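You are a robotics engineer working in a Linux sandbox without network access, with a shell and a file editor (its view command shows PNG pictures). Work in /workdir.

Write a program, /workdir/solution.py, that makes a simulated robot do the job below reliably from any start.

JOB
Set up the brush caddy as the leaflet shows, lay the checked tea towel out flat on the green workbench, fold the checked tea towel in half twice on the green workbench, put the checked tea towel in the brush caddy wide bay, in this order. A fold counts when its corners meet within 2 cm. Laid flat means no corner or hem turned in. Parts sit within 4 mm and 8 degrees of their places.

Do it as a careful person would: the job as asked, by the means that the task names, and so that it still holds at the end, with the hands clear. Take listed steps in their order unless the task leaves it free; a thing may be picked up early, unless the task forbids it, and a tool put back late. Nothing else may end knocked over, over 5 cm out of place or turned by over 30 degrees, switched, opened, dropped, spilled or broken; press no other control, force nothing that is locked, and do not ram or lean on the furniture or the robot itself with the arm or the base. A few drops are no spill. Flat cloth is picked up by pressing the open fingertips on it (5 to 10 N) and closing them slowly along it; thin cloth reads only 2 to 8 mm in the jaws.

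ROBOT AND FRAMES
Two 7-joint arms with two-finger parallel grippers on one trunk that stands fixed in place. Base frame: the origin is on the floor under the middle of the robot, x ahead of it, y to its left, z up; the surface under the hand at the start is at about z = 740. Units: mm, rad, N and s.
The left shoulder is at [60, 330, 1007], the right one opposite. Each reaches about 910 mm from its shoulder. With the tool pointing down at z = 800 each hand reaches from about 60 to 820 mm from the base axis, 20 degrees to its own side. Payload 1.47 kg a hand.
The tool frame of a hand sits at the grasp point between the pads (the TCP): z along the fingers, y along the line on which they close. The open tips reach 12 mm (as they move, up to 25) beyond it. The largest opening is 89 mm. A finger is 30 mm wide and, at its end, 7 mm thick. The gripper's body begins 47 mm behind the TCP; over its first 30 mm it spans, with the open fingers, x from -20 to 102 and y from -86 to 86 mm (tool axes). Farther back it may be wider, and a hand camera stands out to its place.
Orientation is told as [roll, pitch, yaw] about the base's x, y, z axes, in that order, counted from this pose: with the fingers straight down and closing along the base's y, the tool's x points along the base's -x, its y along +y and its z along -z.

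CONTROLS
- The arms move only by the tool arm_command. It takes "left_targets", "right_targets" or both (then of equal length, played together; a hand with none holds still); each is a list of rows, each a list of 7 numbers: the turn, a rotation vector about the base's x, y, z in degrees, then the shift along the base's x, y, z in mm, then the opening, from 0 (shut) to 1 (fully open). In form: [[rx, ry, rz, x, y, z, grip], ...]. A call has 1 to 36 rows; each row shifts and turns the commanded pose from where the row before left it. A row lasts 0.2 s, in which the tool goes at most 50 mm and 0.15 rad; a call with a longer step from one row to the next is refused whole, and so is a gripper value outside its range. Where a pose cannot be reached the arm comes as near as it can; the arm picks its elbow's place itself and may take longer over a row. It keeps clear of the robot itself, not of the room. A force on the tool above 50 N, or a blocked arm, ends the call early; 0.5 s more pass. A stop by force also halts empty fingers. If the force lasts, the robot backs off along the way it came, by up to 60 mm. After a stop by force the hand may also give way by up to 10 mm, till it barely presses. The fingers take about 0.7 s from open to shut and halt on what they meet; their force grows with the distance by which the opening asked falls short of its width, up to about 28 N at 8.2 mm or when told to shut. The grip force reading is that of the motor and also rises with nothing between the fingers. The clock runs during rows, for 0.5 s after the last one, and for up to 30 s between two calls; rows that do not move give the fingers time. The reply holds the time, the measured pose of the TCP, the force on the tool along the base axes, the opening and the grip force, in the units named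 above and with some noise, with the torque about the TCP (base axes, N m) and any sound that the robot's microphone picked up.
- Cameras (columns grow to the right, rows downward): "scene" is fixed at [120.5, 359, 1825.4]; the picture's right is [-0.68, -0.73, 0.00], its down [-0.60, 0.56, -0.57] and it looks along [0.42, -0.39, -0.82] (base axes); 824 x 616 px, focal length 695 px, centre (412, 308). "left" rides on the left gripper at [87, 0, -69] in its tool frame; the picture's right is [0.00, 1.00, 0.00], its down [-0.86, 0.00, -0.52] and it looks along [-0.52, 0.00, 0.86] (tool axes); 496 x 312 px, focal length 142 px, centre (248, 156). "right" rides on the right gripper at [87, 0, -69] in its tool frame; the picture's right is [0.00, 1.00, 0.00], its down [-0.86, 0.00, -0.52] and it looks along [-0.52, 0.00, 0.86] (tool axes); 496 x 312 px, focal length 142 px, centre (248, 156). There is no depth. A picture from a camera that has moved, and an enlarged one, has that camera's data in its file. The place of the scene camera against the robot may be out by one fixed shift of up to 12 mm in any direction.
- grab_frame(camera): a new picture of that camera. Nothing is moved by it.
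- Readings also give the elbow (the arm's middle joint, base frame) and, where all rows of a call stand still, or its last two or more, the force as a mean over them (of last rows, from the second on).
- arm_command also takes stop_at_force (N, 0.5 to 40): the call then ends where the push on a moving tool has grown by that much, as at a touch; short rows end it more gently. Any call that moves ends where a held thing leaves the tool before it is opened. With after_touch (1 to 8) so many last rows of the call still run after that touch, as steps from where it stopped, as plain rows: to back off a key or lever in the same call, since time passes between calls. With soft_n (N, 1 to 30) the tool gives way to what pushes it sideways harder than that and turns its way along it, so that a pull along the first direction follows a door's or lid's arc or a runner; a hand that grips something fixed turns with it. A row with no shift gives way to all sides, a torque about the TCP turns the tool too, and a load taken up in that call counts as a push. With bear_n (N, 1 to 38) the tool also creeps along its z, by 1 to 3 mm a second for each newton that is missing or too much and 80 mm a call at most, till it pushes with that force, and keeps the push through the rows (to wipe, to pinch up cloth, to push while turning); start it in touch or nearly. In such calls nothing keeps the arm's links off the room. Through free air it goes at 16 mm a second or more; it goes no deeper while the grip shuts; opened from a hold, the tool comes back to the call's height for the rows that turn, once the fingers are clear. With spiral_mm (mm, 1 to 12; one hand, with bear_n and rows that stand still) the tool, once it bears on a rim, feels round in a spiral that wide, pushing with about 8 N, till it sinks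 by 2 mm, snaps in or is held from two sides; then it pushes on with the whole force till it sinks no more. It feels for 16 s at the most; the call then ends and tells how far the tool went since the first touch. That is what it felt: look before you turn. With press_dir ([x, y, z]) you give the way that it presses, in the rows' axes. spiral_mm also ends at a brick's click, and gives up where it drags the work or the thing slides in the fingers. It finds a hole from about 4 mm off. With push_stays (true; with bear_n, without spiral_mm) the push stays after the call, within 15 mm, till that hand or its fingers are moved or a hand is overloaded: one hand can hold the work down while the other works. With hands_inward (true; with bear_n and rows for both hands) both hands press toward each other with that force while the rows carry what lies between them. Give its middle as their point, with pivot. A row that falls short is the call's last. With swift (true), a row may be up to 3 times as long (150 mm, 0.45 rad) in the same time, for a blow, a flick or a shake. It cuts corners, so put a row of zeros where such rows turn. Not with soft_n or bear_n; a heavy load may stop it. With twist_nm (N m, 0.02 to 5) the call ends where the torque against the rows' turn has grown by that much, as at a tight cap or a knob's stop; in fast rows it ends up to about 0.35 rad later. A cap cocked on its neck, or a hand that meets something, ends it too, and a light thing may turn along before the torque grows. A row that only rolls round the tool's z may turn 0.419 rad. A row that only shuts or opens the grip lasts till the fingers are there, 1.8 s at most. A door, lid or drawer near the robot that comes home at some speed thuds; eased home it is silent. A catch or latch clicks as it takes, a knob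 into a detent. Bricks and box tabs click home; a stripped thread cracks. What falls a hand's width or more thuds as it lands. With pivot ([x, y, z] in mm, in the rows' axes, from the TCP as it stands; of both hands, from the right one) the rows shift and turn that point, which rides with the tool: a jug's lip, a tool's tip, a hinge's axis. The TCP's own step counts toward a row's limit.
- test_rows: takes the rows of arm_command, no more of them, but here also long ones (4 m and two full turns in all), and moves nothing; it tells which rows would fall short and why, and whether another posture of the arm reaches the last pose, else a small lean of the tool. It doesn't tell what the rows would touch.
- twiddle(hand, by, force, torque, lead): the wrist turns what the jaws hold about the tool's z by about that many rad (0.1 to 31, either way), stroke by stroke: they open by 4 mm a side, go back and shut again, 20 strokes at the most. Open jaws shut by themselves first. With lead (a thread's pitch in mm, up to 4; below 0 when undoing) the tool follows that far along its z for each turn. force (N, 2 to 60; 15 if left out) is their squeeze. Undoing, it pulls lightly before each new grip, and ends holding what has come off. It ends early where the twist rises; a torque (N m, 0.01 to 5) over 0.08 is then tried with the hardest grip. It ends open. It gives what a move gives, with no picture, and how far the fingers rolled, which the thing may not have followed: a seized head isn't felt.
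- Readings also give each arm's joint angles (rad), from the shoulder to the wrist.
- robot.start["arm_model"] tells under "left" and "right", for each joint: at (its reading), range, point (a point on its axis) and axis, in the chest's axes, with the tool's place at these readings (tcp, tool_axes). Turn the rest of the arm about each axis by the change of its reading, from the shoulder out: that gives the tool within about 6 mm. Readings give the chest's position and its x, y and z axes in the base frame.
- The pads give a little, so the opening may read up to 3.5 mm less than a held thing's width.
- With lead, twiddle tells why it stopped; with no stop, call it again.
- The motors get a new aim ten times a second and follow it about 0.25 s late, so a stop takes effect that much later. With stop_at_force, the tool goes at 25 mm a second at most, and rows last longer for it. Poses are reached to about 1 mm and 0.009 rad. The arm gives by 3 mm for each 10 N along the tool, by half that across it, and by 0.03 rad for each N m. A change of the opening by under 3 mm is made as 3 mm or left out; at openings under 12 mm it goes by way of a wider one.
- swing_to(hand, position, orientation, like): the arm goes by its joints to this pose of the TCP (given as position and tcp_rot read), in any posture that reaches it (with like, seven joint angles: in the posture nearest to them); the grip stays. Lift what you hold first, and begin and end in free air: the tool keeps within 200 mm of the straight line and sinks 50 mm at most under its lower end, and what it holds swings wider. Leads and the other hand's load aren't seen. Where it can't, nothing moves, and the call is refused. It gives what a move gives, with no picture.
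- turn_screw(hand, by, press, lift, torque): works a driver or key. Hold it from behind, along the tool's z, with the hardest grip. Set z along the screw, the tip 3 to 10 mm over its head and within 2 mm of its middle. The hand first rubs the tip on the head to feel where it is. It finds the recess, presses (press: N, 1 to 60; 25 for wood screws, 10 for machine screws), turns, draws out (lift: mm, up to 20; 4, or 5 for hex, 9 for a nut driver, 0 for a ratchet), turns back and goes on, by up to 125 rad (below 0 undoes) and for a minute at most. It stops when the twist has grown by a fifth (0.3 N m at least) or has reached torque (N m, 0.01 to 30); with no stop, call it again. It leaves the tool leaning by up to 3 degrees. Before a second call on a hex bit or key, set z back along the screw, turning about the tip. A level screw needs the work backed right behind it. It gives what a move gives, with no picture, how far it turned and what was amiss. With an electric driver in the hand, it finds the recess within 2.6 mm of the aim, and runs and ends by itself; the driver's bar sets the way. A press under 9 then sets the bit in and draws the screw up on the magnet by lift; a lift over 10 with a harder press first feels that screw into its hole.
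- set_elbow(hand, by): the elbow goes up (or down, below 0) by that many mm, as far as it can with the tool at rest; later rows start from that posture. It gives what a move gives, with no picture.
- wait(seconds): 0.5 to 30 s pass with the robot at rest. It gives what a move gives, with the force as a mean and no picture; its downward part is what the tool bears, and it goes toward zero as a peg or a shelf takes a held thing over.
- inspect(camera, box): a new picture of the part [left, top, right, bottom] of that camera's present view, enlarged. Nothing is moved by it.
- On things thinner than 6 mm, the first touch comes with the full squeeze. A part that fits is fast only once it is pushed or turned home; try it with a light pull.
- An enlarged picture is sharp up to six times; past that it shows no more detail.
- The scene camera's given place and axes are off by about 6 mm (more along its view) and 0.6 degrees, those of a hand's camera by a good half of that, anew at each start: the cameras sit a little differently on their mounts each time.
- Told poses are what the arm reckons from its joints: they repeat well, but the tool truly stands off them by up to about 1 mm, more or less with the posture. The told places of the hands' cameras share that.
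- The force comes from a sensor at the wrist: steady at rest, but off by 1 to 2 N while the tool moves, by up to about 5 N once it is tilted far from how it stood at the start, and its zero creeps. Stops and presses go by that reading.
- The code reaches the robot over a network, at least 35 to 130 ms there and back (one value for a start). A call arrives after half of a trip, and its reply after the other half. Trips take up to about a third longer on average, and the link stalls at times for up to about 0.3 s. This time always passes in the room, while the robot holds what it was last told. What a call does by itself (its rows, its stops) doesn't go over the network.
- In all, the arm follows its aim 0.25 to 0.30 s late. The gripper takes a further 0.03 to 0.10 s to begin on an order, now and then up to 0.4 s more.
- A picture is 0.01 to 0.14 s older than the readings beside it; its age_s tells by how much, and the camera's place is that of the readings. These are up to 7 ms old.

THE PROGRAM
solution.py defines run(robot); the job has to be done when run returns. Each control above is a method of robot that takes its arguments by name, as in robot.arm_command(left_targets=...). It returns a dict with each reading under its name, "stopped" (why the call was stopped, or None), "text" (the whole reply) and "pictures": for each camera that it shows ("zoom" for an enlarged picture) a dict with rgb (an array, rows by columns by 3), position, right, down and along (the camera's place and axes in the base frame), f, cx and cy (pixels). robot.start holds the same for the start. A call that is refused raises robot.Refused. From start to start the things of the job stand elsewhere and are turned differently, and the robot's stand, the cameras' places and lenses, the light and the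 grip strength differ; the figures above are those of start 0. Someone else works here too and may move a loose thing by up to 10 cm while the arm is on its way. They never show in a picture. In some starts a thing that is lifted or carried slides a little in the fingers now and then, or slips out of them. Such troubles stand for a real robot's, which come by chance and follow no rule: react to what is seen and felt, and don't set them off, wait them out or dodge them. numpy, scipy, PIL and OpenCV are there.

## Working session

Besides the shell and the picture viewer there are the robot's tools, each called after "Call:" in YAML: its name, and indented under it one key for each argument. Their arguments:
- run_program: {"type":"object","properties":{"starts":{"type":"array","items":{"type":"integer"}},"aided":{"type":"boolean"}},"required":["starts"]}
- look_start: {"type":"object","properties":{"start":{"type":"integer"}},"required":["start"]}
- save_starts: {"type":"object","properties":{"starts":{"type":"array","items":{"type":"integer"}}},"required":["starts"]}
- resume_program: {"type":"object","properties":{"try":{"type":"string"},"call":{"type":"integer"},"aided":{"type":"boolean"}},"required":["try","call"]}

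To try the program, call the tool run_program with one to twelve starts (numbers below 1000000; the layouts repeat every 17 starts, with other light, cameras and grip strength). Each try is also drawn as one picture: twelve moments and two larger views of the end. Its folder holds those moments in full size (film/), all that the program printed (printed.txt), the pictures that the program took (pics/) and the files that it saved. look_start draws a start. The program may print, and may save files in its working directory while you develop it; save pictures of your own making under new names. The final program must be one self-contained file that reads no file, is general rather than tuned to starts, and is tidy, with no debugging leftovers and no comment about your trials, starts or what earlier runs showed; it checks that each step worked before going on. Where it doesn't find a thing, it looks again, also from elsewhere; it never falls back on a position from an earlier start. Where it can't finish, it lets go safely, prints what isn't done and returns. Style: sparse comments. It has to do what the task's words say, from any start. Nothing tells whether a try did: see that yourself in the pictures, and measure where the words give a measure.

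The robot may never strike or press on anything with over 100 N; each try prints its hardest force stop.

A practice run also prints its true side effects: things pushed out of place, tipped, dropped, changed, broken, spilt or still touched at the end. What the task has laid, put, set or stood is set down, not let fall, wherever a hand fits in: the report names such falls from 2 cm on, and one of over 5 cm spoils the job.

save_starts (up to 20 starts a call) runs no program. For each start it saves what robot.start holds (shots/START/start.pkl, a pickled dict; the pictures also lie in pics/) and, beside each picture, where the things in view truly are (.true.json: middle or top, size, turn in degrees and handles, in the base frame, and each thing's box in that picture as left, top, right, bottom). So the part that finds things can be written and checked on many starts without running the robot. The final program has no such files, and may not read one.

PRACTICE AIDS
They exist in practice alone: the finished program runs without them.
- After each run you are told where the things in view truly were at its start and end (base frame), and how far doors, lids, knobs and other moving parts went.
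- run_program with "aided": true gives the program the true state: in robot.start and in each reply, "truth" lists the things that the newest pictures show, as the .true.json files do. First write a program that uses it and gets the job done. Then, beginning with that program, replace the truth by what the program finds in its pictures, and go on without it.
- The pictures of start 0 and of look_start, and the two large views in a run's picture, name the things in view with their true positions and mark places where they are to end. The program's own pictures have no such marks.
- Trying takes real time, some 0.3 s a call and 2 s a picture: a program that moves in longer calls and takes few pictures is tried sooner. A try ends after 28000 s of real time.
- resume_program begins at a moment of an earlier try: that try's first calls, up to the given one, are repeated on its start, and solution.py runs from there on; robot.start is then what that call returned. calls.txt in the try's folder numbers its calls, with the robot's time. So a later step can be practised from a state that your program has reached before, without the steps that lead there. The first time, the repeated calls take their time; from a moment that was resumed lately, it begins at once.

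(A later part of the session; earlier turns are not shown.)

```bash
cd /workdir && wc -l src/*.py && cat src/75_spread.py
```

```text
    76 src/00_head.py
    88 src/01_dev.py
   143 src/05_view.py
    62 src/10_kin.py
   241 src/20_motion.py
    98 src/30_seen.py
   304 src/35_things.py
    71 src/40_vantage.py
   130 src/45_scene.py
   134 src/50_grasp.py
   322 src/55_assembly.py
    77 src/57_room.py
   231 src/60_towel_seen.py
   242 src/70_towel.py
   200 src/75_spread.py
   138 src/80_fold.py
    57 src/90_main.py
  2614 total
# ---------------------------------------------------------------- laying the towel flat

PATIENCE = 3600


class Spreading(Handling):
    turned_hem = None

    def in_left_reach(self, xy):
        return norm(xy - self.left.chain.shoulder[:2]) < 790

    def draw_out(self, ends):
        """Draws the ends of the heap apart; if the left hand cannot do its part, the right one brings it nearer."""
        length = norm(ends[0].tip - ends[1].tip)
        hands = (self.left, self.right) if self.in_left_reach(ends[0].tip) and length > 170 else (self.right,)
        tracks = {}
        for hand, end, aside, inward in zip(hands, ends, (0, min(length + 110, 380)), (-90, 90)):
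            start, goal = end.tip + 12 * end.inward, self.home + [110, -5 - aside]
            yaw, swing = facing(hand, start, heading(end.inward)), np.clip(wrap(inward - heading(end.inward)), -45, 45)
            tracks[hand] = [(start + s * (goal - start), tool(yaw + s * swing)) for s in np.linspace(0, 1, 16)]
        self.rub(tracks, 35)
        return len(hands) == 2

    def hang(self, grips, most):
        span = min(norm(self.left.tip - self.right.tip), most - 60)
        self.lift(self.pair(grips, span, 110, 325))
        span = self.stretch(grips, most)
        self.shake(self.left, self.right)
        spy(self, "hung")  # DEV
        return span

    def pull_open(self, cloth):
        """Lifts the towel by one layer of its near right corner, shakes it out and lays it down lengthwise."""
        hand, (tip, inward) = self.right, cloth.point(direction(225))
        self.pinch_hem(hand, tip, *squared(inward), inset=(24, 48), force=4)
        poses = [hand.tip_pose(at(self.home + [110, -aside], BENCH + height), tool(90))
                 for aside, height in ((110, 150), (110, 420), (30, 390), (330, 60), (350, 15))]
        hand.move(hand.leaning(hand.p + 80 * UP, hand.R, hand.p), *poses[:2], speed=30)
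        self.shake(hand)
        hand.move(*poses[2:], speed=30)
        self.release(hand)

    def lay(self, span):
        """Lays down the towel that hangs from one hem."""
        far = min(280, self.back - 50 - self.home[0])
        self.draw_on((tool(90), tool(90)), span, 325, ((far, 45, 5), (far - 10, 22, 5), (far - 28, 9, 5)))
        self.release(self.right, self.left, smooth=True)
        self.park_left()

    def unfurl(self, ends):
        """Hangs the towel from two ends; tells whether they span a diagonal.

        If so, it is laid down as a triangle and taken by the corner that lies on top.
        """
        left, right = self.left, self.right
        self.pinch_corner(right, ends[1], 25)
        if ends[0].score > -0.3:
            self.pinch_hem(left, ends[0].tip, *sorted(ends[0].hems, key=lambda hem: -hem[0]))
        else:
            self.pinch_corner(left, ends[0], 25)
        grips = tool(120), tool(90)
        span = self.hang(grips, 430)
        diagonal = span > 310
        if diagonal:
            far = min(300, self.back - 45 - self.home[0])
            self.rig.together(*[self.pair(grips, span - 6, *stop)
                                for stop in ((far, 230), (far - 105, 165), (far - 255, 42), (far - 280, 12))])
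            self.release(right)
            corner = self.look((170, -260), 340).apex(left.tip[:2])
            self.pinch_hem(right, corner.tip, *sorted(corner.hems, key=lambda hem: -hem[1]), inset=(10, 22), force=4)
            mark("open")  # DEV
            span = self.hang((tool(90), tool(90)), 340)
        self.lay(span)
        return diagonal

    def rehang(self, right, left):
        """Hangs the towel from the corners of its far hem and lays it down anew."""
        self.pinch_hem(self.right, right.tip, *right.hems)
        self.pinch_hem(self.left, left.tip, *left.hems[::-1])
        self.lay(self.hang((tool(90), tool(90)), 340))

    def stroke(self, hand, corner, tip, inward):
        """Where a hand begins and ends when it drags a corner to a new tip and direction."""
        start, end = corner.tip + 34 * corner.inward, tip + 34 * inward
        yaws = sorted((heading(corner.inward) + side for side in (-90, 90)), key=lambda yaw: abs(wrap(yaw - hand.bearing(start) + 180)))
        R = self.stance(hand, [start, end, end - 24 * inward], yaws, 48)
        goal = turn(UP, np.clip(wrap(heading(inward) - heading(corner.inward)), -40, 40)) @ R
        return start, R, end, goal if hand.reaches(at(end - 24 * inward, LOW), goal) else R, inward

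    def smooth(self, strokes):
        """Drags corners to their places and strokes them out: one finger holds the cloth while the other opens."""
        for hand, (start, R, *_) in strokes.items():
            self.hover(hand, start, R, 0)
            self.touch(hand, start, R, 25)
        n = max(len(hand.path((at(end, hand.p[2]), R), speed=10, spin=5)) for hand, (_, _, end, R, _) in strokes.items())
        rows = {}
        for hand, (_, _, end, R, inward) in strokes.items():
            rows[hand] = [hand.row()] + [hand.row(at(end - hand.p[:2], 0) / n, np.degrees(rotvec(R @ hand.R.T)) / n)] * n
            outward = -at(unit(R[:2, 1]), 0) * np.sign(R[:2, 1] @ inward)
            for hand.grip, rest in zip(range(8, 49, 8), (0, 0, 6, 0, 4, 2)):
                rows[hand] += [hand.row(4 * outward)] + [hand.row()] * rest
        self.rig.play(rows, bear_n=4, press_dir=DOWN)
        self.rig.play({hand: self.withdrawal(hand) for hand in strokes})
        self.park_left()

    def smooth_hem(self, cloth, far):
        """Draws the far or the near hem out to the towel's full size."""
        corners, (ahead, aside) = cloth.four(), cloth.axes
        ends, others, out = (corners[::3], corners[1:3], ahead) if far else (corners[1:3], corners[::3], -ahead)
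        depth = max(np.mean([c.tip @ out for c in others]) + LENGTH, *(c.tip @ out for c in ends)) + 4
        if far:
            depth += max(self.home[0] - 10 - np.mean([c.tip[0] for c in others]), 0)
        middle, jobs = np.mean([c.tip @ aside for c in corners]), []
        for corner, side in zip(ends, (aside, -aside)):
            goal = depth * out + max(middle * (side @ aside) + WIDTH / 2 + 7, corner.tip @ side) * side
            goal[0] = np.clip(goal[0], min(corner.tip[0], max(self.scene.front + 10, 240)),
                              max(corner.tip[0], min(self.back - 35, self.home[0] + 335)))
            jobs.append((corner, goal, -unit(side + out)))
            log("SMOOTH", far, corner.tip, goal, corner.score)  # DEV
        strokes = []
        try:
            strokes.append({self.right: self.stroke(self.right, *jobs[1]), self.left: self.stroke(self.left, *jobs[0])})
        except Failed:
            for job in jobs:
                with contextlib.suppress(Failed):
                    strokes.append({self.right: self.stroke(self.right, *job)})
        for stroke in strokes:
            self.smooth(stroke)

    def corner_heights(self, cloth):
        """How far each of the four corners stands up, from its shift in a second view."""
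        other, heights = self.look((150, 30), 400), []
        for a, b in zip(cloth.four(), other.four()):
            slant = (a.tip - other.plan.eye[:2]) / (other.plan.eye[2] - BENCH) - (a.tip - cloth.plan.eye[:2]) / (cloth.plan.eye[2] - BENCH)
            heights.append((b.tip - a.tip) @ slant / max(slant @ slant, 0.1) if b.score > -0.5 else 0)
        log("HEIGHTS", np.array(heights), [c.score for c in other.four()], np.array([c.tip for c in cloth.four()]))  # DEV
        return np.array(heights) - np.median(heights)

    def improve(self, cloth, done):
        """Takes the next step toward a flat towel and returns its name."""
        last, flaws = done[-1], cloth.flaws()
        smoothed = sum(1 for _ in itertools.takewhile(lambda step: step in ("far", "near"), done[::-1]))
        if (last == "fold" and cloth.share < 0.65) or (last == "hang" and cloth.share < 0.5) or done[-3:] == ["failed"] * 3:
            mark("pull")  # DEV
            self.pull_open(cloth)
            return "draw"
        if last in ("fold", "unfurl", "hang", "rehang", "far", "near", "spin") and cloth.share > (0.72, 0.72, 0.8, 0.8, 0.96, np.inf)[smoothed]:
            if smoothed < 2 or flaws.max() < 3.5:
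                far = smoothed % 2 == 0 if smoothed < 2 or cloth.share < 0.94 else flaws[::3].sum() > flaws[1:3].sum()
                mark("far" if far else "near")  # DEV
                self.smooth_hem(cloth, far)
                return "far" if far else "near"
        stuck = cloth.share < 0.75 and [step for step in done if step != "turn"][-2:] == ["rehang"] * 2
        favoured = self.turned_hem if last == "turn" else np.array([0, -0.1 if "rehang" in done[-5:] else 0.1])
        hem = cloth.cleanest_hem(favoured) if cloth.share > 0.5 and not stuck else None
        if hem and done[-3:] != ["turn"] * 3:
            angle = wrap(90 - heading(hem[1].tip - hem[0].tip))
            log("HEM", hem[0].tip, hem[0].score, hem[1].tip, hem[1].score, angle)  # DEV
            if abs(angle) < 30 and self.in_left_reach(hem[1].tip) and last != "failed":
                mark("rehang")  # DEV
                self.rehang(*hem)
                return "rehang"
            mark("turn")  # DEV
            self.turned_hem = direction(90 - angle + np.clip(angle, -100, 100))
            self.turn_round(cloth, np.clip(angle, -100, 100), np.minimum(self.home + [140, -150], 425))
            return "turn"
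        ends = cloth.ends()
        log("ENDS", *[v for c in ends for v in (c.tip, c.score)])  # DEV
        if last != "draw" or not self.in_left_reach(ends[0].tip):
            mark("draw")  # DEV
            return "draw" if self.draw_out(ends) else "fetch"
        mark("tri")  # DEV
        return "unfurl" if self.unfurl(ends) else "hang"

    def spread(self, state):
        """Returns the towel as seen lying flat; state is "heap" or "fold"."""
        done = [state]
        while self.rig.reply["clock"] < PATIENCE:
            cloth = self.look()
            log("FOUR", cloth.share, cloth.flaws(), done[-1])  # DEV
            if self.rig.reply["clock"] > TRUTH.get("until", 1e9): break  # DEV
            try:
                if not cloth.is_flat(done.count("rehang")):
                    done.append(self.improve(cloth, done))
                    continue
                heights = self.corner_heights(cloth) - 3 * done.count("spin")
                if heights[1:3].max() < 7.5 and heights.max() < 17:
                    return cloth
                # The far corners end up between the layers, which hold a curled one down.
                mark("curl")  # DEV
                done.append("spin")
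                self.turn_round(cloth, 90 if heights.argmax() > 1 else -90, self.home + [150, -150])
            except Failed as trouble:
                log("TROUBLE", trouble)  # DEV
                print(f"Looking again: {trouble}.")
                done.append("failed")
                self.let_go()
        raise Failed("the towel does not lie flat")
```

```bash
cd /workdir && cat src/80_fold.py src/90_main.py
```

```text
# ---------------------------------------------------------------- folding and stowing

FOLDS = 10


class Towel(Spreading):
    def fold_across(self, cloth):
        """Lifts the towel by the middles of its side hems and draws both halves onto the bench together."""
        corners = np.array([corner.tip for corner in cloth.four()])
        left, right = corners[:2].mean(0), corners[2:].mean(0)
        across, grips = unit(right - left), (tool(90), tool(270))
        for hand, middle, inward in ((self.right, right, -across), (self.left, left, across)):
            xy = middle + 16 * inward
            self.pinch_layers(hand, xy, self.stance(hand, [xy, xy + 15 * inward], [heading(-inward)], 43), 43, 6)
        self.lift(self.pair(grips, norm(right - left) - 60, 130, 182))
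        span = self.stretch(grips, 340)
        spy(self, "halves")  # DEV
        self.draw_on(grips, span, 182, ((140, 18, 5), (152, 9, 5)))
        self.release(self.right, self.left)
        self.park_left()

    def fold_again(self, cloth):
        """The same with the strip, which lies along x."""
        corners = cloth.quad()
        left, right = corners[:2].mean(0), corners[2:].mean(0)
        aside, pitches = unit(left - right), (-30, 10)
        on_hems = right + 16 * aside, tool(heading(aside), pitches[1])
        self.hover(self.right, on_hems[0], standing(self.right, *on_hems)[1], 55)
        self.pinch_layers(self.left, left - 16 * aside, tool(heading(aside), pitches[0]), 55, 10)
        self.pinch_layers(self.right, *on_hems, 55, 10, least=2.9)
        grips, span = [tool(90, pitch) for pitch in pitches], norm(self.left.tip - self.right.tip)
        self.lift(self.pair(grips, span, 130, 165, aside=-105), 60)
        spy(self, "quarters")  # DEV
        self.draw_on(grips, span, 165, ((136, 18, 18), (148, 9, 18)), -105)
        self.release(self.right, self.left)
        self.park_left()

    def turn_lengthwise(self, strip):
        """Turns the strip until it lies along x, with its fold on the left; returns it as seen then."""
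        for _ in range(3):
            self.turn_round(strip, wrap(110 - heading(strip.box()[1]), 180) + 70, self.home + [155, -155])
            strip = self.look()
            say("spin", strip)  # DEV
            if abs(wrap(heading(strip.box()[1]), 180)) < 20:
                return strip
        raise Failed("the strip does not turn")

    def fold_twice(self, cloth):
        """Returns the folded towel as seen; a fold is good if it is hardly more than half as large as before."""
        left, near, right, far = cloth.sides()
        say("flat", cloth); mark("fold1")  # DEV
        self.fold_across(cloth)
        strip = self.look()
        say("fold1", strip); mark("spin")  # DEV
        length, width = strip.box()[2:]
        if not (-8 < width - (left + right) / 4 < 10 and abs(length - (near + far) / 2) < 20):
            raise Failed("the corners of the first fold do not meet")
        strip = self.turn_lengthwise(strip)
        mark("fold2")  # DEV
        self.fold_again(strip)
        square = self.look()
        close(self, square.centre); say("fold2", square)  # DEV
        (left, near, right, far), (length, width) = square.sides(), strip.box()[2:]
        log("JUDGE", near - width, right - length / 2, left - length / 2, far - width)  # DEV
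        if np.hypot(near - width, right - length / 2 + 2) > 13.5 or abs(left - length / 2) > 18 or max(square.box()[2:]) > 172:
            raise Failed("the corners of the second fold do not meet")
        return square

    def fold(self):
        """Lays the towel flat and folds it, anew where a fold comes out badly; returns it as seen."""
        for attempt in range(FOLDS):
            cloth = self.spread("fold" if attempt else "heap")
            try:
                square = self.fold_twice(cloth)
                if self.rig.reply["clock"] < TRUTH.get("again", 0): log("FORCED"); continue  # DEV
                return square
            except Failed as trouble:
                log("TROUBLE", trouble)  # DEV
                print(f"Beginning again with the towel: {trouble}.")
                self.let_go()
        raise Failed("the corners of the folds do not meet")

    def push_aside(self, cloth, y):
        """Drags the folded towel to the right of y."""
        by = y - cloth.outline[:, 1].max()
        if by < 0:
            self.rub({self.right: [(cloth.centre + [0, s * by - 35], tool(180)) for s in np.linspace(0, 1, 16)]})

    def scoop(self, edge, inward, yaw, depth=70):
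        """Gathers all layers from an edge: the outer finger sweeps in while the inner one stands on the cloth."""
        hand, opening = self.right, depth + 6
        xy, R = edge + inward * (opening / 2 - 6), turn(at(perp(inward), 0), -3) @ tool(yaw)
        self.hover(hand, xy, R, opening)
        self.touch(hand, xy, R, 20)
        rows = [hand.row()] * 2
        for hand.grip in np.linspace(opening, 14, 13)[1:]:
            rows.append(hand.row(at(inward, 0) * (opening - 14) / 24))
        hand.play(rows + hand.grip_rows(0) + [hand.row()] * 2, bear_n=12, press_dir=DOWN)
        log("SCOOP", hand.opening, hand.p)  # DEV

    def stow(self, cloth):
        """Carries the folded towel by its far edge and draws it into the wide bay, over the near rim."""
        hand, caddy = self.right, self.scene.caddy
        corners, side = cloth.quad(), np.sign(direction(caddy.yaw)[1])
        inward = unit(perp(corners[0] - corners[3]))
        self.scoop((corners[0] + corners[3]) / 2, inward, heading(inward) - 90 * side)
        bay, away, R = caddy.point([Caddy.BAY, 0, 0])[:2], direction(caddy.yaw - 90 * side), tool(caddy.yaw)

        def over(ahead, height):
            return hand.tip_pose(at(bay + ahead * away, BENCH + height), R)

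        hand.move(at(hand.p, BENCH + 200), hand.leaning(at(hand.p, BENCH + 330), hand.R, hand.p), speed=25)
        self.check_hold(hand)
        hand.move(over(-115, 305), over(-115, 130), speed=20)
        self.rig.wait(1.0)
        self.check_hold(hand)
        spy(self, "over bay")  # DEV
        hand.move(over(-115, 100), over(-85, 78), over(-40, 55), over(5, 32), over(18, Caddy.FLOOR + 14), speed=15)
        hand.shift([0, 0, -25], stop_at_force=2.5)
        rows = [hand.row()]
        for hand.grip in np.linspace(14, 60, 7)[1:]:
            rows.append(hand.row(at(away, 0) * 3.8))
        hand.play(rows + [hand.row()], bear_n=4, press_dir=DOWN)
        hand.move(hand.p + 30 * UP, hand.p + 220 * UP, speed=30)

    def is_stowed(self):
        """Whether the towel is seen within the wide bay."""
        hand, caddy = self.right, self.scene.caddy
        bay = caddy.point([Caddy.BAY, 0, Caddy.FLOOR])
        hand.grip = FULL_OPENING
        look_down(hand, bay, 400, 180)
        plan = Plan(panorama(hand), (self.scene.front, bay[1] - 350), bay[:2] + 250, BENCH + 14)
        local = (plan.xy - bay[:2]) @ turn(UP, caddy.yaw)[:2, :2]
        others = [thing.covers(plan.xy, 3) for thing in self.scene.furniture() if thing is not caddy]
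        cloth = Cloth(plan, ~np.any(others + [caddy.covers(plan.xy, 60) & (local[..., 0] > 92)], 0))
        note_cloth(cloth); say("stowed", cloth)  # DEV
        if cloth.found: log("BAY", local[cloth.mask].min(0), local[cloth.mask].max(0), cloth.share)  # DEV
        return cloth.found and np.percentile(np.abs(local[cloth.mask]).max(1), 98) < 100


# ---------------------------------------------------------------- the job

def put_away(towel, room):
    """Folds the towel beside the caddy, slides the caddy back and lays the towel in it."""
    scene = towel.scene
    for _ in range(2):
        room.make()
        save_state(scene, room); TRUTH.update(until=towel.rig.reply["clock"] + UNTIL, again=towel.rig.reply["clock"] + AGAIN)  # DEV
        cloth = towel.fold()
        mark("restore")  # DEV
        towel.push_aside(cloth, scene.caddy.xy[1] - room.moved["caddy"] - 185)
        room.restore()
        towel.park_left()
        try:
            cloth = towel.look()
            say("before", cloth); mark("stow")  # DEV
            towel.stow(cloth)
            if towel.is_stowed():
                return
        except Failed as trouble:
            log("TROUBLE", trouble)  # DEV
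            print(f"Beginning again with the towel: {trouble}.")
            towel.let_go()
    raise Failed("the towel is not in the wide bay")


def attempt(*actions):
    """Does each action as far as it goes."""
    for action in actions:
        try:
            action()
        except Failed as trouble:
            log("TROUBLE", trouble)  # DEV
            print(f"Not done: {trouble}.")


@guard  # DEV
def run(robot):
    scene = Scene(Rig(robot))
    assembly, room = Assembly(scene), Room(scene)
    missing = assembly.run()
    if missing:
        attempt(assembly.put_back)
        print(f"Not done: the caddy lacks {', '.join(missing)}; the towel is neither folded nor in the caddy.")
        return
    towel = Towel(scene)
    try:
        put_away(towel, room)
    except Failed as trouble:
        log("TROUBLE", trouble)  # DEV
        print(f"Not done: {trouble}; the towel is not folded and put in the caddy.")
        attempt(towel.let_go, room.restore)
    attempt(lambda: assembly.check(3.5), *(lambda hand=hand: scene.park(hand) for hand in assembly.hands))
    if assembly.missing():
        print(f"Not done: no longer seen in place: {', '.join(assembly.missing())}.")
```

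```bash
cd /workdir && cat src/70_towel.py
```

```text
# ---------------------------------------------------------------- handling cloth

LOW = BENCH + 26


def lowest_edge(R):
    """The lowest edge of the shut fingertips, as counted from their middle."""
    return sum(half * axis * np.clip(-8 * axis[2], -1, 1) for half, axis in ((15, R[:, 0]), (7, R[:, 1])))


def standing(hand, xy, R):
    """The pose, leant as far as the reach needs, in which the lowest edge of the shut fingertips is on the bench at xy."""
    pose = None, R
    for _ in range(3):
        pose = hand.tip_pose(at(xy, BENCH - 3) - lowest_edge(pose[1]), R, 50)
    if not hand.reaches(*pose):
        raise Failed("the towel is out of reach")
    return pose


def facing(hand, xy, yaw):
    """Of the two yaws that close along the same line, the one that is farther from the wrist's stop."""
    return yaw + 180 * (abs(wrap(yaw - hand.bearing(xy))) < 90)


class Handling:
    """Moves for cloth in the free part of the bench, between the caddy and the right wall."""

    def __init__(self, scene):
        self.scene, self.rig, self.left, self.right = scene, scene.rig, scene.rig.left, scene.rig.right
        self.wall, self.back = scene.left_edge - 1190, scene.front + 400
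        if scene.leaflet:
            edge = scene.leaflet.point(grid(0, np.linspace(-210, 210, 22), 0))
            self.back = np.min(edge[(edge[:, 1] < Room.SIDE - 50) & (edge[:, 1] > -620), 0], initial=scene.front + 600)
        # Where the near left corner of the open towel belongs.
        self.home = np.array([max(scene.front + 25, np.clip(self.back - 360, 262, 285)), Room.SIDE - 105])
        log("SITE", self.home, self.back)  # DEV

    def view(self, xy, height, side):
        hand, scene = self.right, self.scene
        self.rise(hand, 150)
        hand.grip = FULL_OPENING
        eye = at(xy, BENCH + height)
        hand.travel(*hand.leaning(*eye_at(eye, tool(180, -13)), eye))
        plan = Plan(panorama(hand), (scene.front - 10, self.wall + 15), (self.home[0] + 440, side), BENCH + 2)
        cloth = Cloth(plan, (plan.xy[..., 0] > scene.front + 2) & ~np.any([t.covers(plan.xy, 3) for t in scene.furniture()], 0))
        note_cloth(cloth)  # DEV
        return cloth

    def look(self, offset=(150, -200), height=450):
        """The towel from above; where it does not show, from other places."""
        for shift, side in (((0, 0), -20), ((90, -120), -20), ((60, 130), 210)):
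            cloth = self.view(self.home + offset + shift, height, Room.SIDE + side)
            if cloth.found:
                return cloth
            self.let_go()
            height = 450
        raise Failed("the towel is not to be seen")

    def rise(self, hand, height):
        if hand.p[2] < BENCH + height - 5:
            hand.move(hand.leaning(at(hand.p, BENCH + height), hand.R, hand.p))

    def stance(self, hand, places, yaws, opening):
        """An orientation with the fingertips level with each other, in which the hand can work at the places."""
        blocks, points = self.scene.obstacles(), gripper(opening)
        for pitch in sorted(range(-45, 46, 3), key=abs):
            for yaw in yaws:
                R = tool(hand.allows(places[0], yaw), pitch)
                if all(clearance(at(xy, LOW) + points @ R.T, blocks) > 5 and hand.reaches(at(xy, LOW - 8), R)
                       and hand.reaches(at(xy, LOW + 40), R) and hand.forearm_gap(at(xy, LOW - 8), R, blocks) > 60 for xy in places):
                    return R
        raise Failed("the towel is out of reach")

    def hover(self, hand, xy, R, opening):
        self.rise(hand, 125)
        hand.grip = opening
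        above = hand.leaning(at(xy, LOW + 100), R, at(xy, LOW + 100))
        carry(hand, above, self.scene.obstacles())
        if hand is self.right and not -0.1 < hand.q[2] < 0.8:
            hand.swing(*above, 0.4)

    def touch(self, hand, xy, R, height=12):
        if hand.move((at(xy, LOW + height), R)) or norm(hand.p[:2] - xy) > 8:
            raise Failed("the hand did not get to the towel")
        hand.shift([0, 0, -height - 22], stop_at_force=2.5)

    def gather(self, hand, force):
        hand.play([hand.row()] * 2 + hand.grip_rows(0, int(hand.grip / 7.2)) + [hand.row()], bear_n=force, press_dir=DOWN)
        log("PINCH", hand.side, hand.tip, hand.yaw, np.degrees(norm(split_pose(hand.R)[0])), hand.opening, hand.read("grip_force"))  # DEV
        hand.shift(10 * UP)

    def pinch(self, hand, xy, yaw, inward, opening=36, force=5, height=12):
        """Gathers a ridge between the fingertips; a narrow, light pinch takes the top layer alone."""
        R = self.stance(hand, [xy, xy + 15 * inward], [yaw], opening)
        self.hover(hand, xy, R, opening)
        xy = xy + inward * min(np.degrees(norm(split_pose(R)[0])), 7)
        for n in range(3):
            self.touch(hand, xy + 4 * n * inward, R, height)
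            self.gather(hand, force + 1.5 * n)
            if hand.opening > 1.4:
                return
            hand.set_grip(opening + 10 * n + 10)
        raise Failed("the fingers missed the towel")

    def pinch_corner(self, hand, corner, height=12):
        """Pinches a ridge that runs out to the tip."""
        xy = corner.tip + 24 * corner.inward
        self.pinch(hand, xy, facing(hand, xy, heading(corner.inward)), corner.inward, height=height)

    def pinch_hem(self, hand, tip, along, across, inset=(24, 22), force=5):
        """Pinches a ridge that runs along the hem that leads from a corner to the other hand."""
        self.pinch(hand, tip + inset[0] * along + inset[1] * across, heading(along) + 180 * (hand is self.left), along, 38, force)

    def pinch_layers(self, hand, xy, R, opening, ease, least=1.5):
        """Raises a ridge in all layers, then eases off before closing on it, so that its two sides stay equal."""
        p, R = standing(hand, xy, R)
        self.hover(hand, p[:2], R, opening)
        for _ in range(3):
            self.touch(hand, p[:2], R, 20)
            hand.play([hand.row()] * 2 + hand.grip_rows(16.5, round(opening / 9)) + [hand.row()], bear_n=11, press_dir=DOWN)
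            hand.shift(ease * UP)
            hand.play(hand.grip_rows(0, 2) + [hand.row()] * 2 + [hand.row(4 * UP)] + [hand.row()] * 3)
            log("PINCH", hand.side, hand.tip, hand.yaw, np.degrees(norm(split_pose(hand.R)[0])), hand.opening, hand.read("grip_force"))  # DEV
            if hand.opening > least:
                return
            hand.shift(-(ease + 6) * UP, stop_at_force=2.5)
            hand.play([hand.row()] + hand.grip_rows(opening, 6) + [hand.row()], bear_n=9, press_dir=DOWN)
            hand.shift(30 * UP)
        raise Failed("the fingers do not get the layers")

    def release(self, *hands, smooth=False):
        """Sets the pinches down; the opening fingers may smooth them out."""
        for hand in hands if smooth else ():
            hand.shift([0, 0, LOW - 8 - hand.p[2]], speed=20, stop_at_force=2.5)
            hand.play([hand.row()] + hand.grip_rows(36, 4) + [hand.row()], bear_n=3, press_dir=DOWN)
        self.rig.play({h: h.grip_rows(36, 1 if smooth else 3) + self.withdrawal(h) for h in hands})

    def withdrawal(self, hand):
        top = hand.p + 50 * (UP - hand.R[:, 2])
        return hand.rows(hand.p + 10 * (UP - hand.R[:, 2]), hand.leaning(top, hand.R, top))

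    def park_left(self):
        hand = self.left
        if hand.p[1] < 0:
            hand.move(hand.leaning(at(hand.p, max(hand.p[2], BENCH + 250)), hand.R, hand.p))
            hand.travel(*hand.pose([400, 40, BENCH + 320], 110))

    def shake(self, *hands):
        self.rig.play({h: [h.row([0, 0, 110]), h.row([0, 0, -110])] * 3 + [h.row()] * 3 for h in hands}, swift=True)
        self.check_hold(*hands)

    def check_hold(self, *hands):
        if any(hand.opening < 0.5 for hand in hands):
            raise Failed("the towel slipped out")

    def pair(self, grips, span, ahead, height, back=0.0, aside=-18):
        """Places for the fingertips of both hands, counted from home; back swings the fingers toward the robot."""
        x, y = self.home + [ahead, aside]
        return [(np.array([x, y - offset, BENCH + height]), turn([0, 1, 0], back) @ R) for offset, R in zip((0, span), grips)]

    def lift(self, stop, height=110):
        left, right = self.left, self.right
        apart = unit(at(right.p - left.p, 0))
        self.rig.together([(h.tip + height * UP + s * 0.07 * height * apart, h.R) for h, s in ((left, 1), (right, -1))], stop)
        self.check_hold(left, right)

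    def stretch(self, grips, most):
        """Draws what both hands hold taut along y, with room to shake it; returns the span."""
        left, right = self.left, self.right
        by = np.array([0, norm(left.tip - right.tip) - most, 0])
        self.rig.play({left: left.rows(left.tip_pose(left.tip, grips[0], 125)),
                       right: right.rows((right.p, right.tip_pose(right.tip + 0.8 * by, grips[1], 125)[1]))})
        if not right.shift(by, speed=20, stop_at_force=3):
            raise Failed("the towel slipped out")
        right.shift([0, 8, 0])
        log("SPAN", norm(left.tip - right.tip))  # DEV
        return norm(left.tip - right.tip)

    def draw_on(self, grips, span, height, stops, aside=-18):
        """Lets the hanging cloth down before the bench and draws it on over the edge, which combs it out."""
        edge = self.scene.front - 25 - self.home[0]
        for way, speed in ((((edge + 60, height, 30), (edge, height, 42)), 30), (((edge, 60, 42),), 22)):
            way = [self.pair(grips, span, *stop, aside) for stop in way]
            try:
                self.rig.together(*way, speed=speed)
            except Failed:
                self.right.swing(self.right.p, self.right.R, -0.4)
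                self.rig.together(way[-1], speed=speed)
            self.rig.wait()
        self.rig.together(*[self.pair(grips, span, *stop, aside) for stop in ((edge + 70, stops[0][1] + 12, 20), *stops)], speed=25)
        self.check_hold(self.left, self.right)

    def rub(self, tracks, height=25):
        """Presses shut fingertips on the cloth and takes it along tracks, each a list of (place, orientation)."""
        rows = {}
        for hand, track in tracks.items():
            edge = track[0][1].T @ lowest_edge(standing(hand, *track[0])[1])
            poses = [hand.tip_pose(at(xy, BENCH - 3) - at(R @ edge, 0), R, 50) for xy, R in track]
            if not all(hand.reaches(*pose) for pose in poses):
                raise Failed("the towel is out of reach")
            poses = [(p - lowest_edge(R)[2] * UP, R) for p, R in poses]
            self.hover(hand, poses[0][0][:2], poses[0][1], 0)
            self.touch(hand, poses[0][0][:2], poses[0][1], height)
            log("RUB", hand.side, [int(np.degrees(norm(split_pose(R)[0]))) for _, R in poses])  # DEV
            steps = [(b[0] - a[0], np.degrees(rotvec(b[1] @ a[1].T))) for a, b in zip(poses, poses[1:])]
            rows[hand] = [hand.row()] + [hand.row(shift, spin * min(1, 8 / (norm(spin) + 1e-9))) for shift, spin in steps] + [hand.row()]
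        self.rig.play(rows, bear_n=4, press_dir=DOWN)
        self.rig.play({hand: self.withdrawal(hand) for hand in tracks})
        self.park_left()

    def turn_round(self, cloth, angle, goal):
        """Turns the cloth by up to about a quarter, with two fingertips, and brings its middle to the goal."""
        inside, tracks = ndimage.distance_transform_edt(cloth.mask), {}
        firsts = 107 - angle / 2 + np.array([0, -9, -18, -27, 9, -36, 18, -45, 27, -54, 36, -63, 45])
        first = max((a for a in firsts if 30 < min(a, a + angle) and max(a, a + angle) < 160),
                    key=lambda a: min(25, *cloth.plan.sample(inside, cloth.centre + np.outer([110, -110], direction(a)))))
        for hand, radius, yaw in ((self.left, 110, 28), (self.right, -110, 118)):
            tracks[hand] = [(cloth.centre + s * (goal - cloth.centre) + radius * direction(first + s * angle),
                             tool(first + s * angle + yaw)) for s in np.linspace(0, 1, 23)]
        self.rub(tracks)

    def let_go(self):
        """Sets down whatever is held, on the bench."""
        holding = [hand for hand in (self.left, self.right) if hand.grip == 0 and hand.opening > 0.5]
        for hand in (self.left, self.right):
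            if hand not in holding:
                hand.set_grip(36)
                self.rise(hand, 150)
        if self.left not in holding:
            self.park_left()
        elif self.right not in holding:
            self.right.travel(*self.right.pose(at(self.home + [100, -400], BENCH + 300), 225))
        if holding:
            middle = np.mean([hand.tip for hand in holding], 0)
            place = self.home + [170, -150 if self.right in holding else -40]
            for shift in (at(place, middle[2]) - middle, (BENCH + 25 - middle[2]) * UP):
                self.rig.play({hand: hand.rows(hand.tip_pose(hand.tip + shift, hand.R), speed=30) for hand in holding})
            self.release(*holding)
        self.park_left()
```

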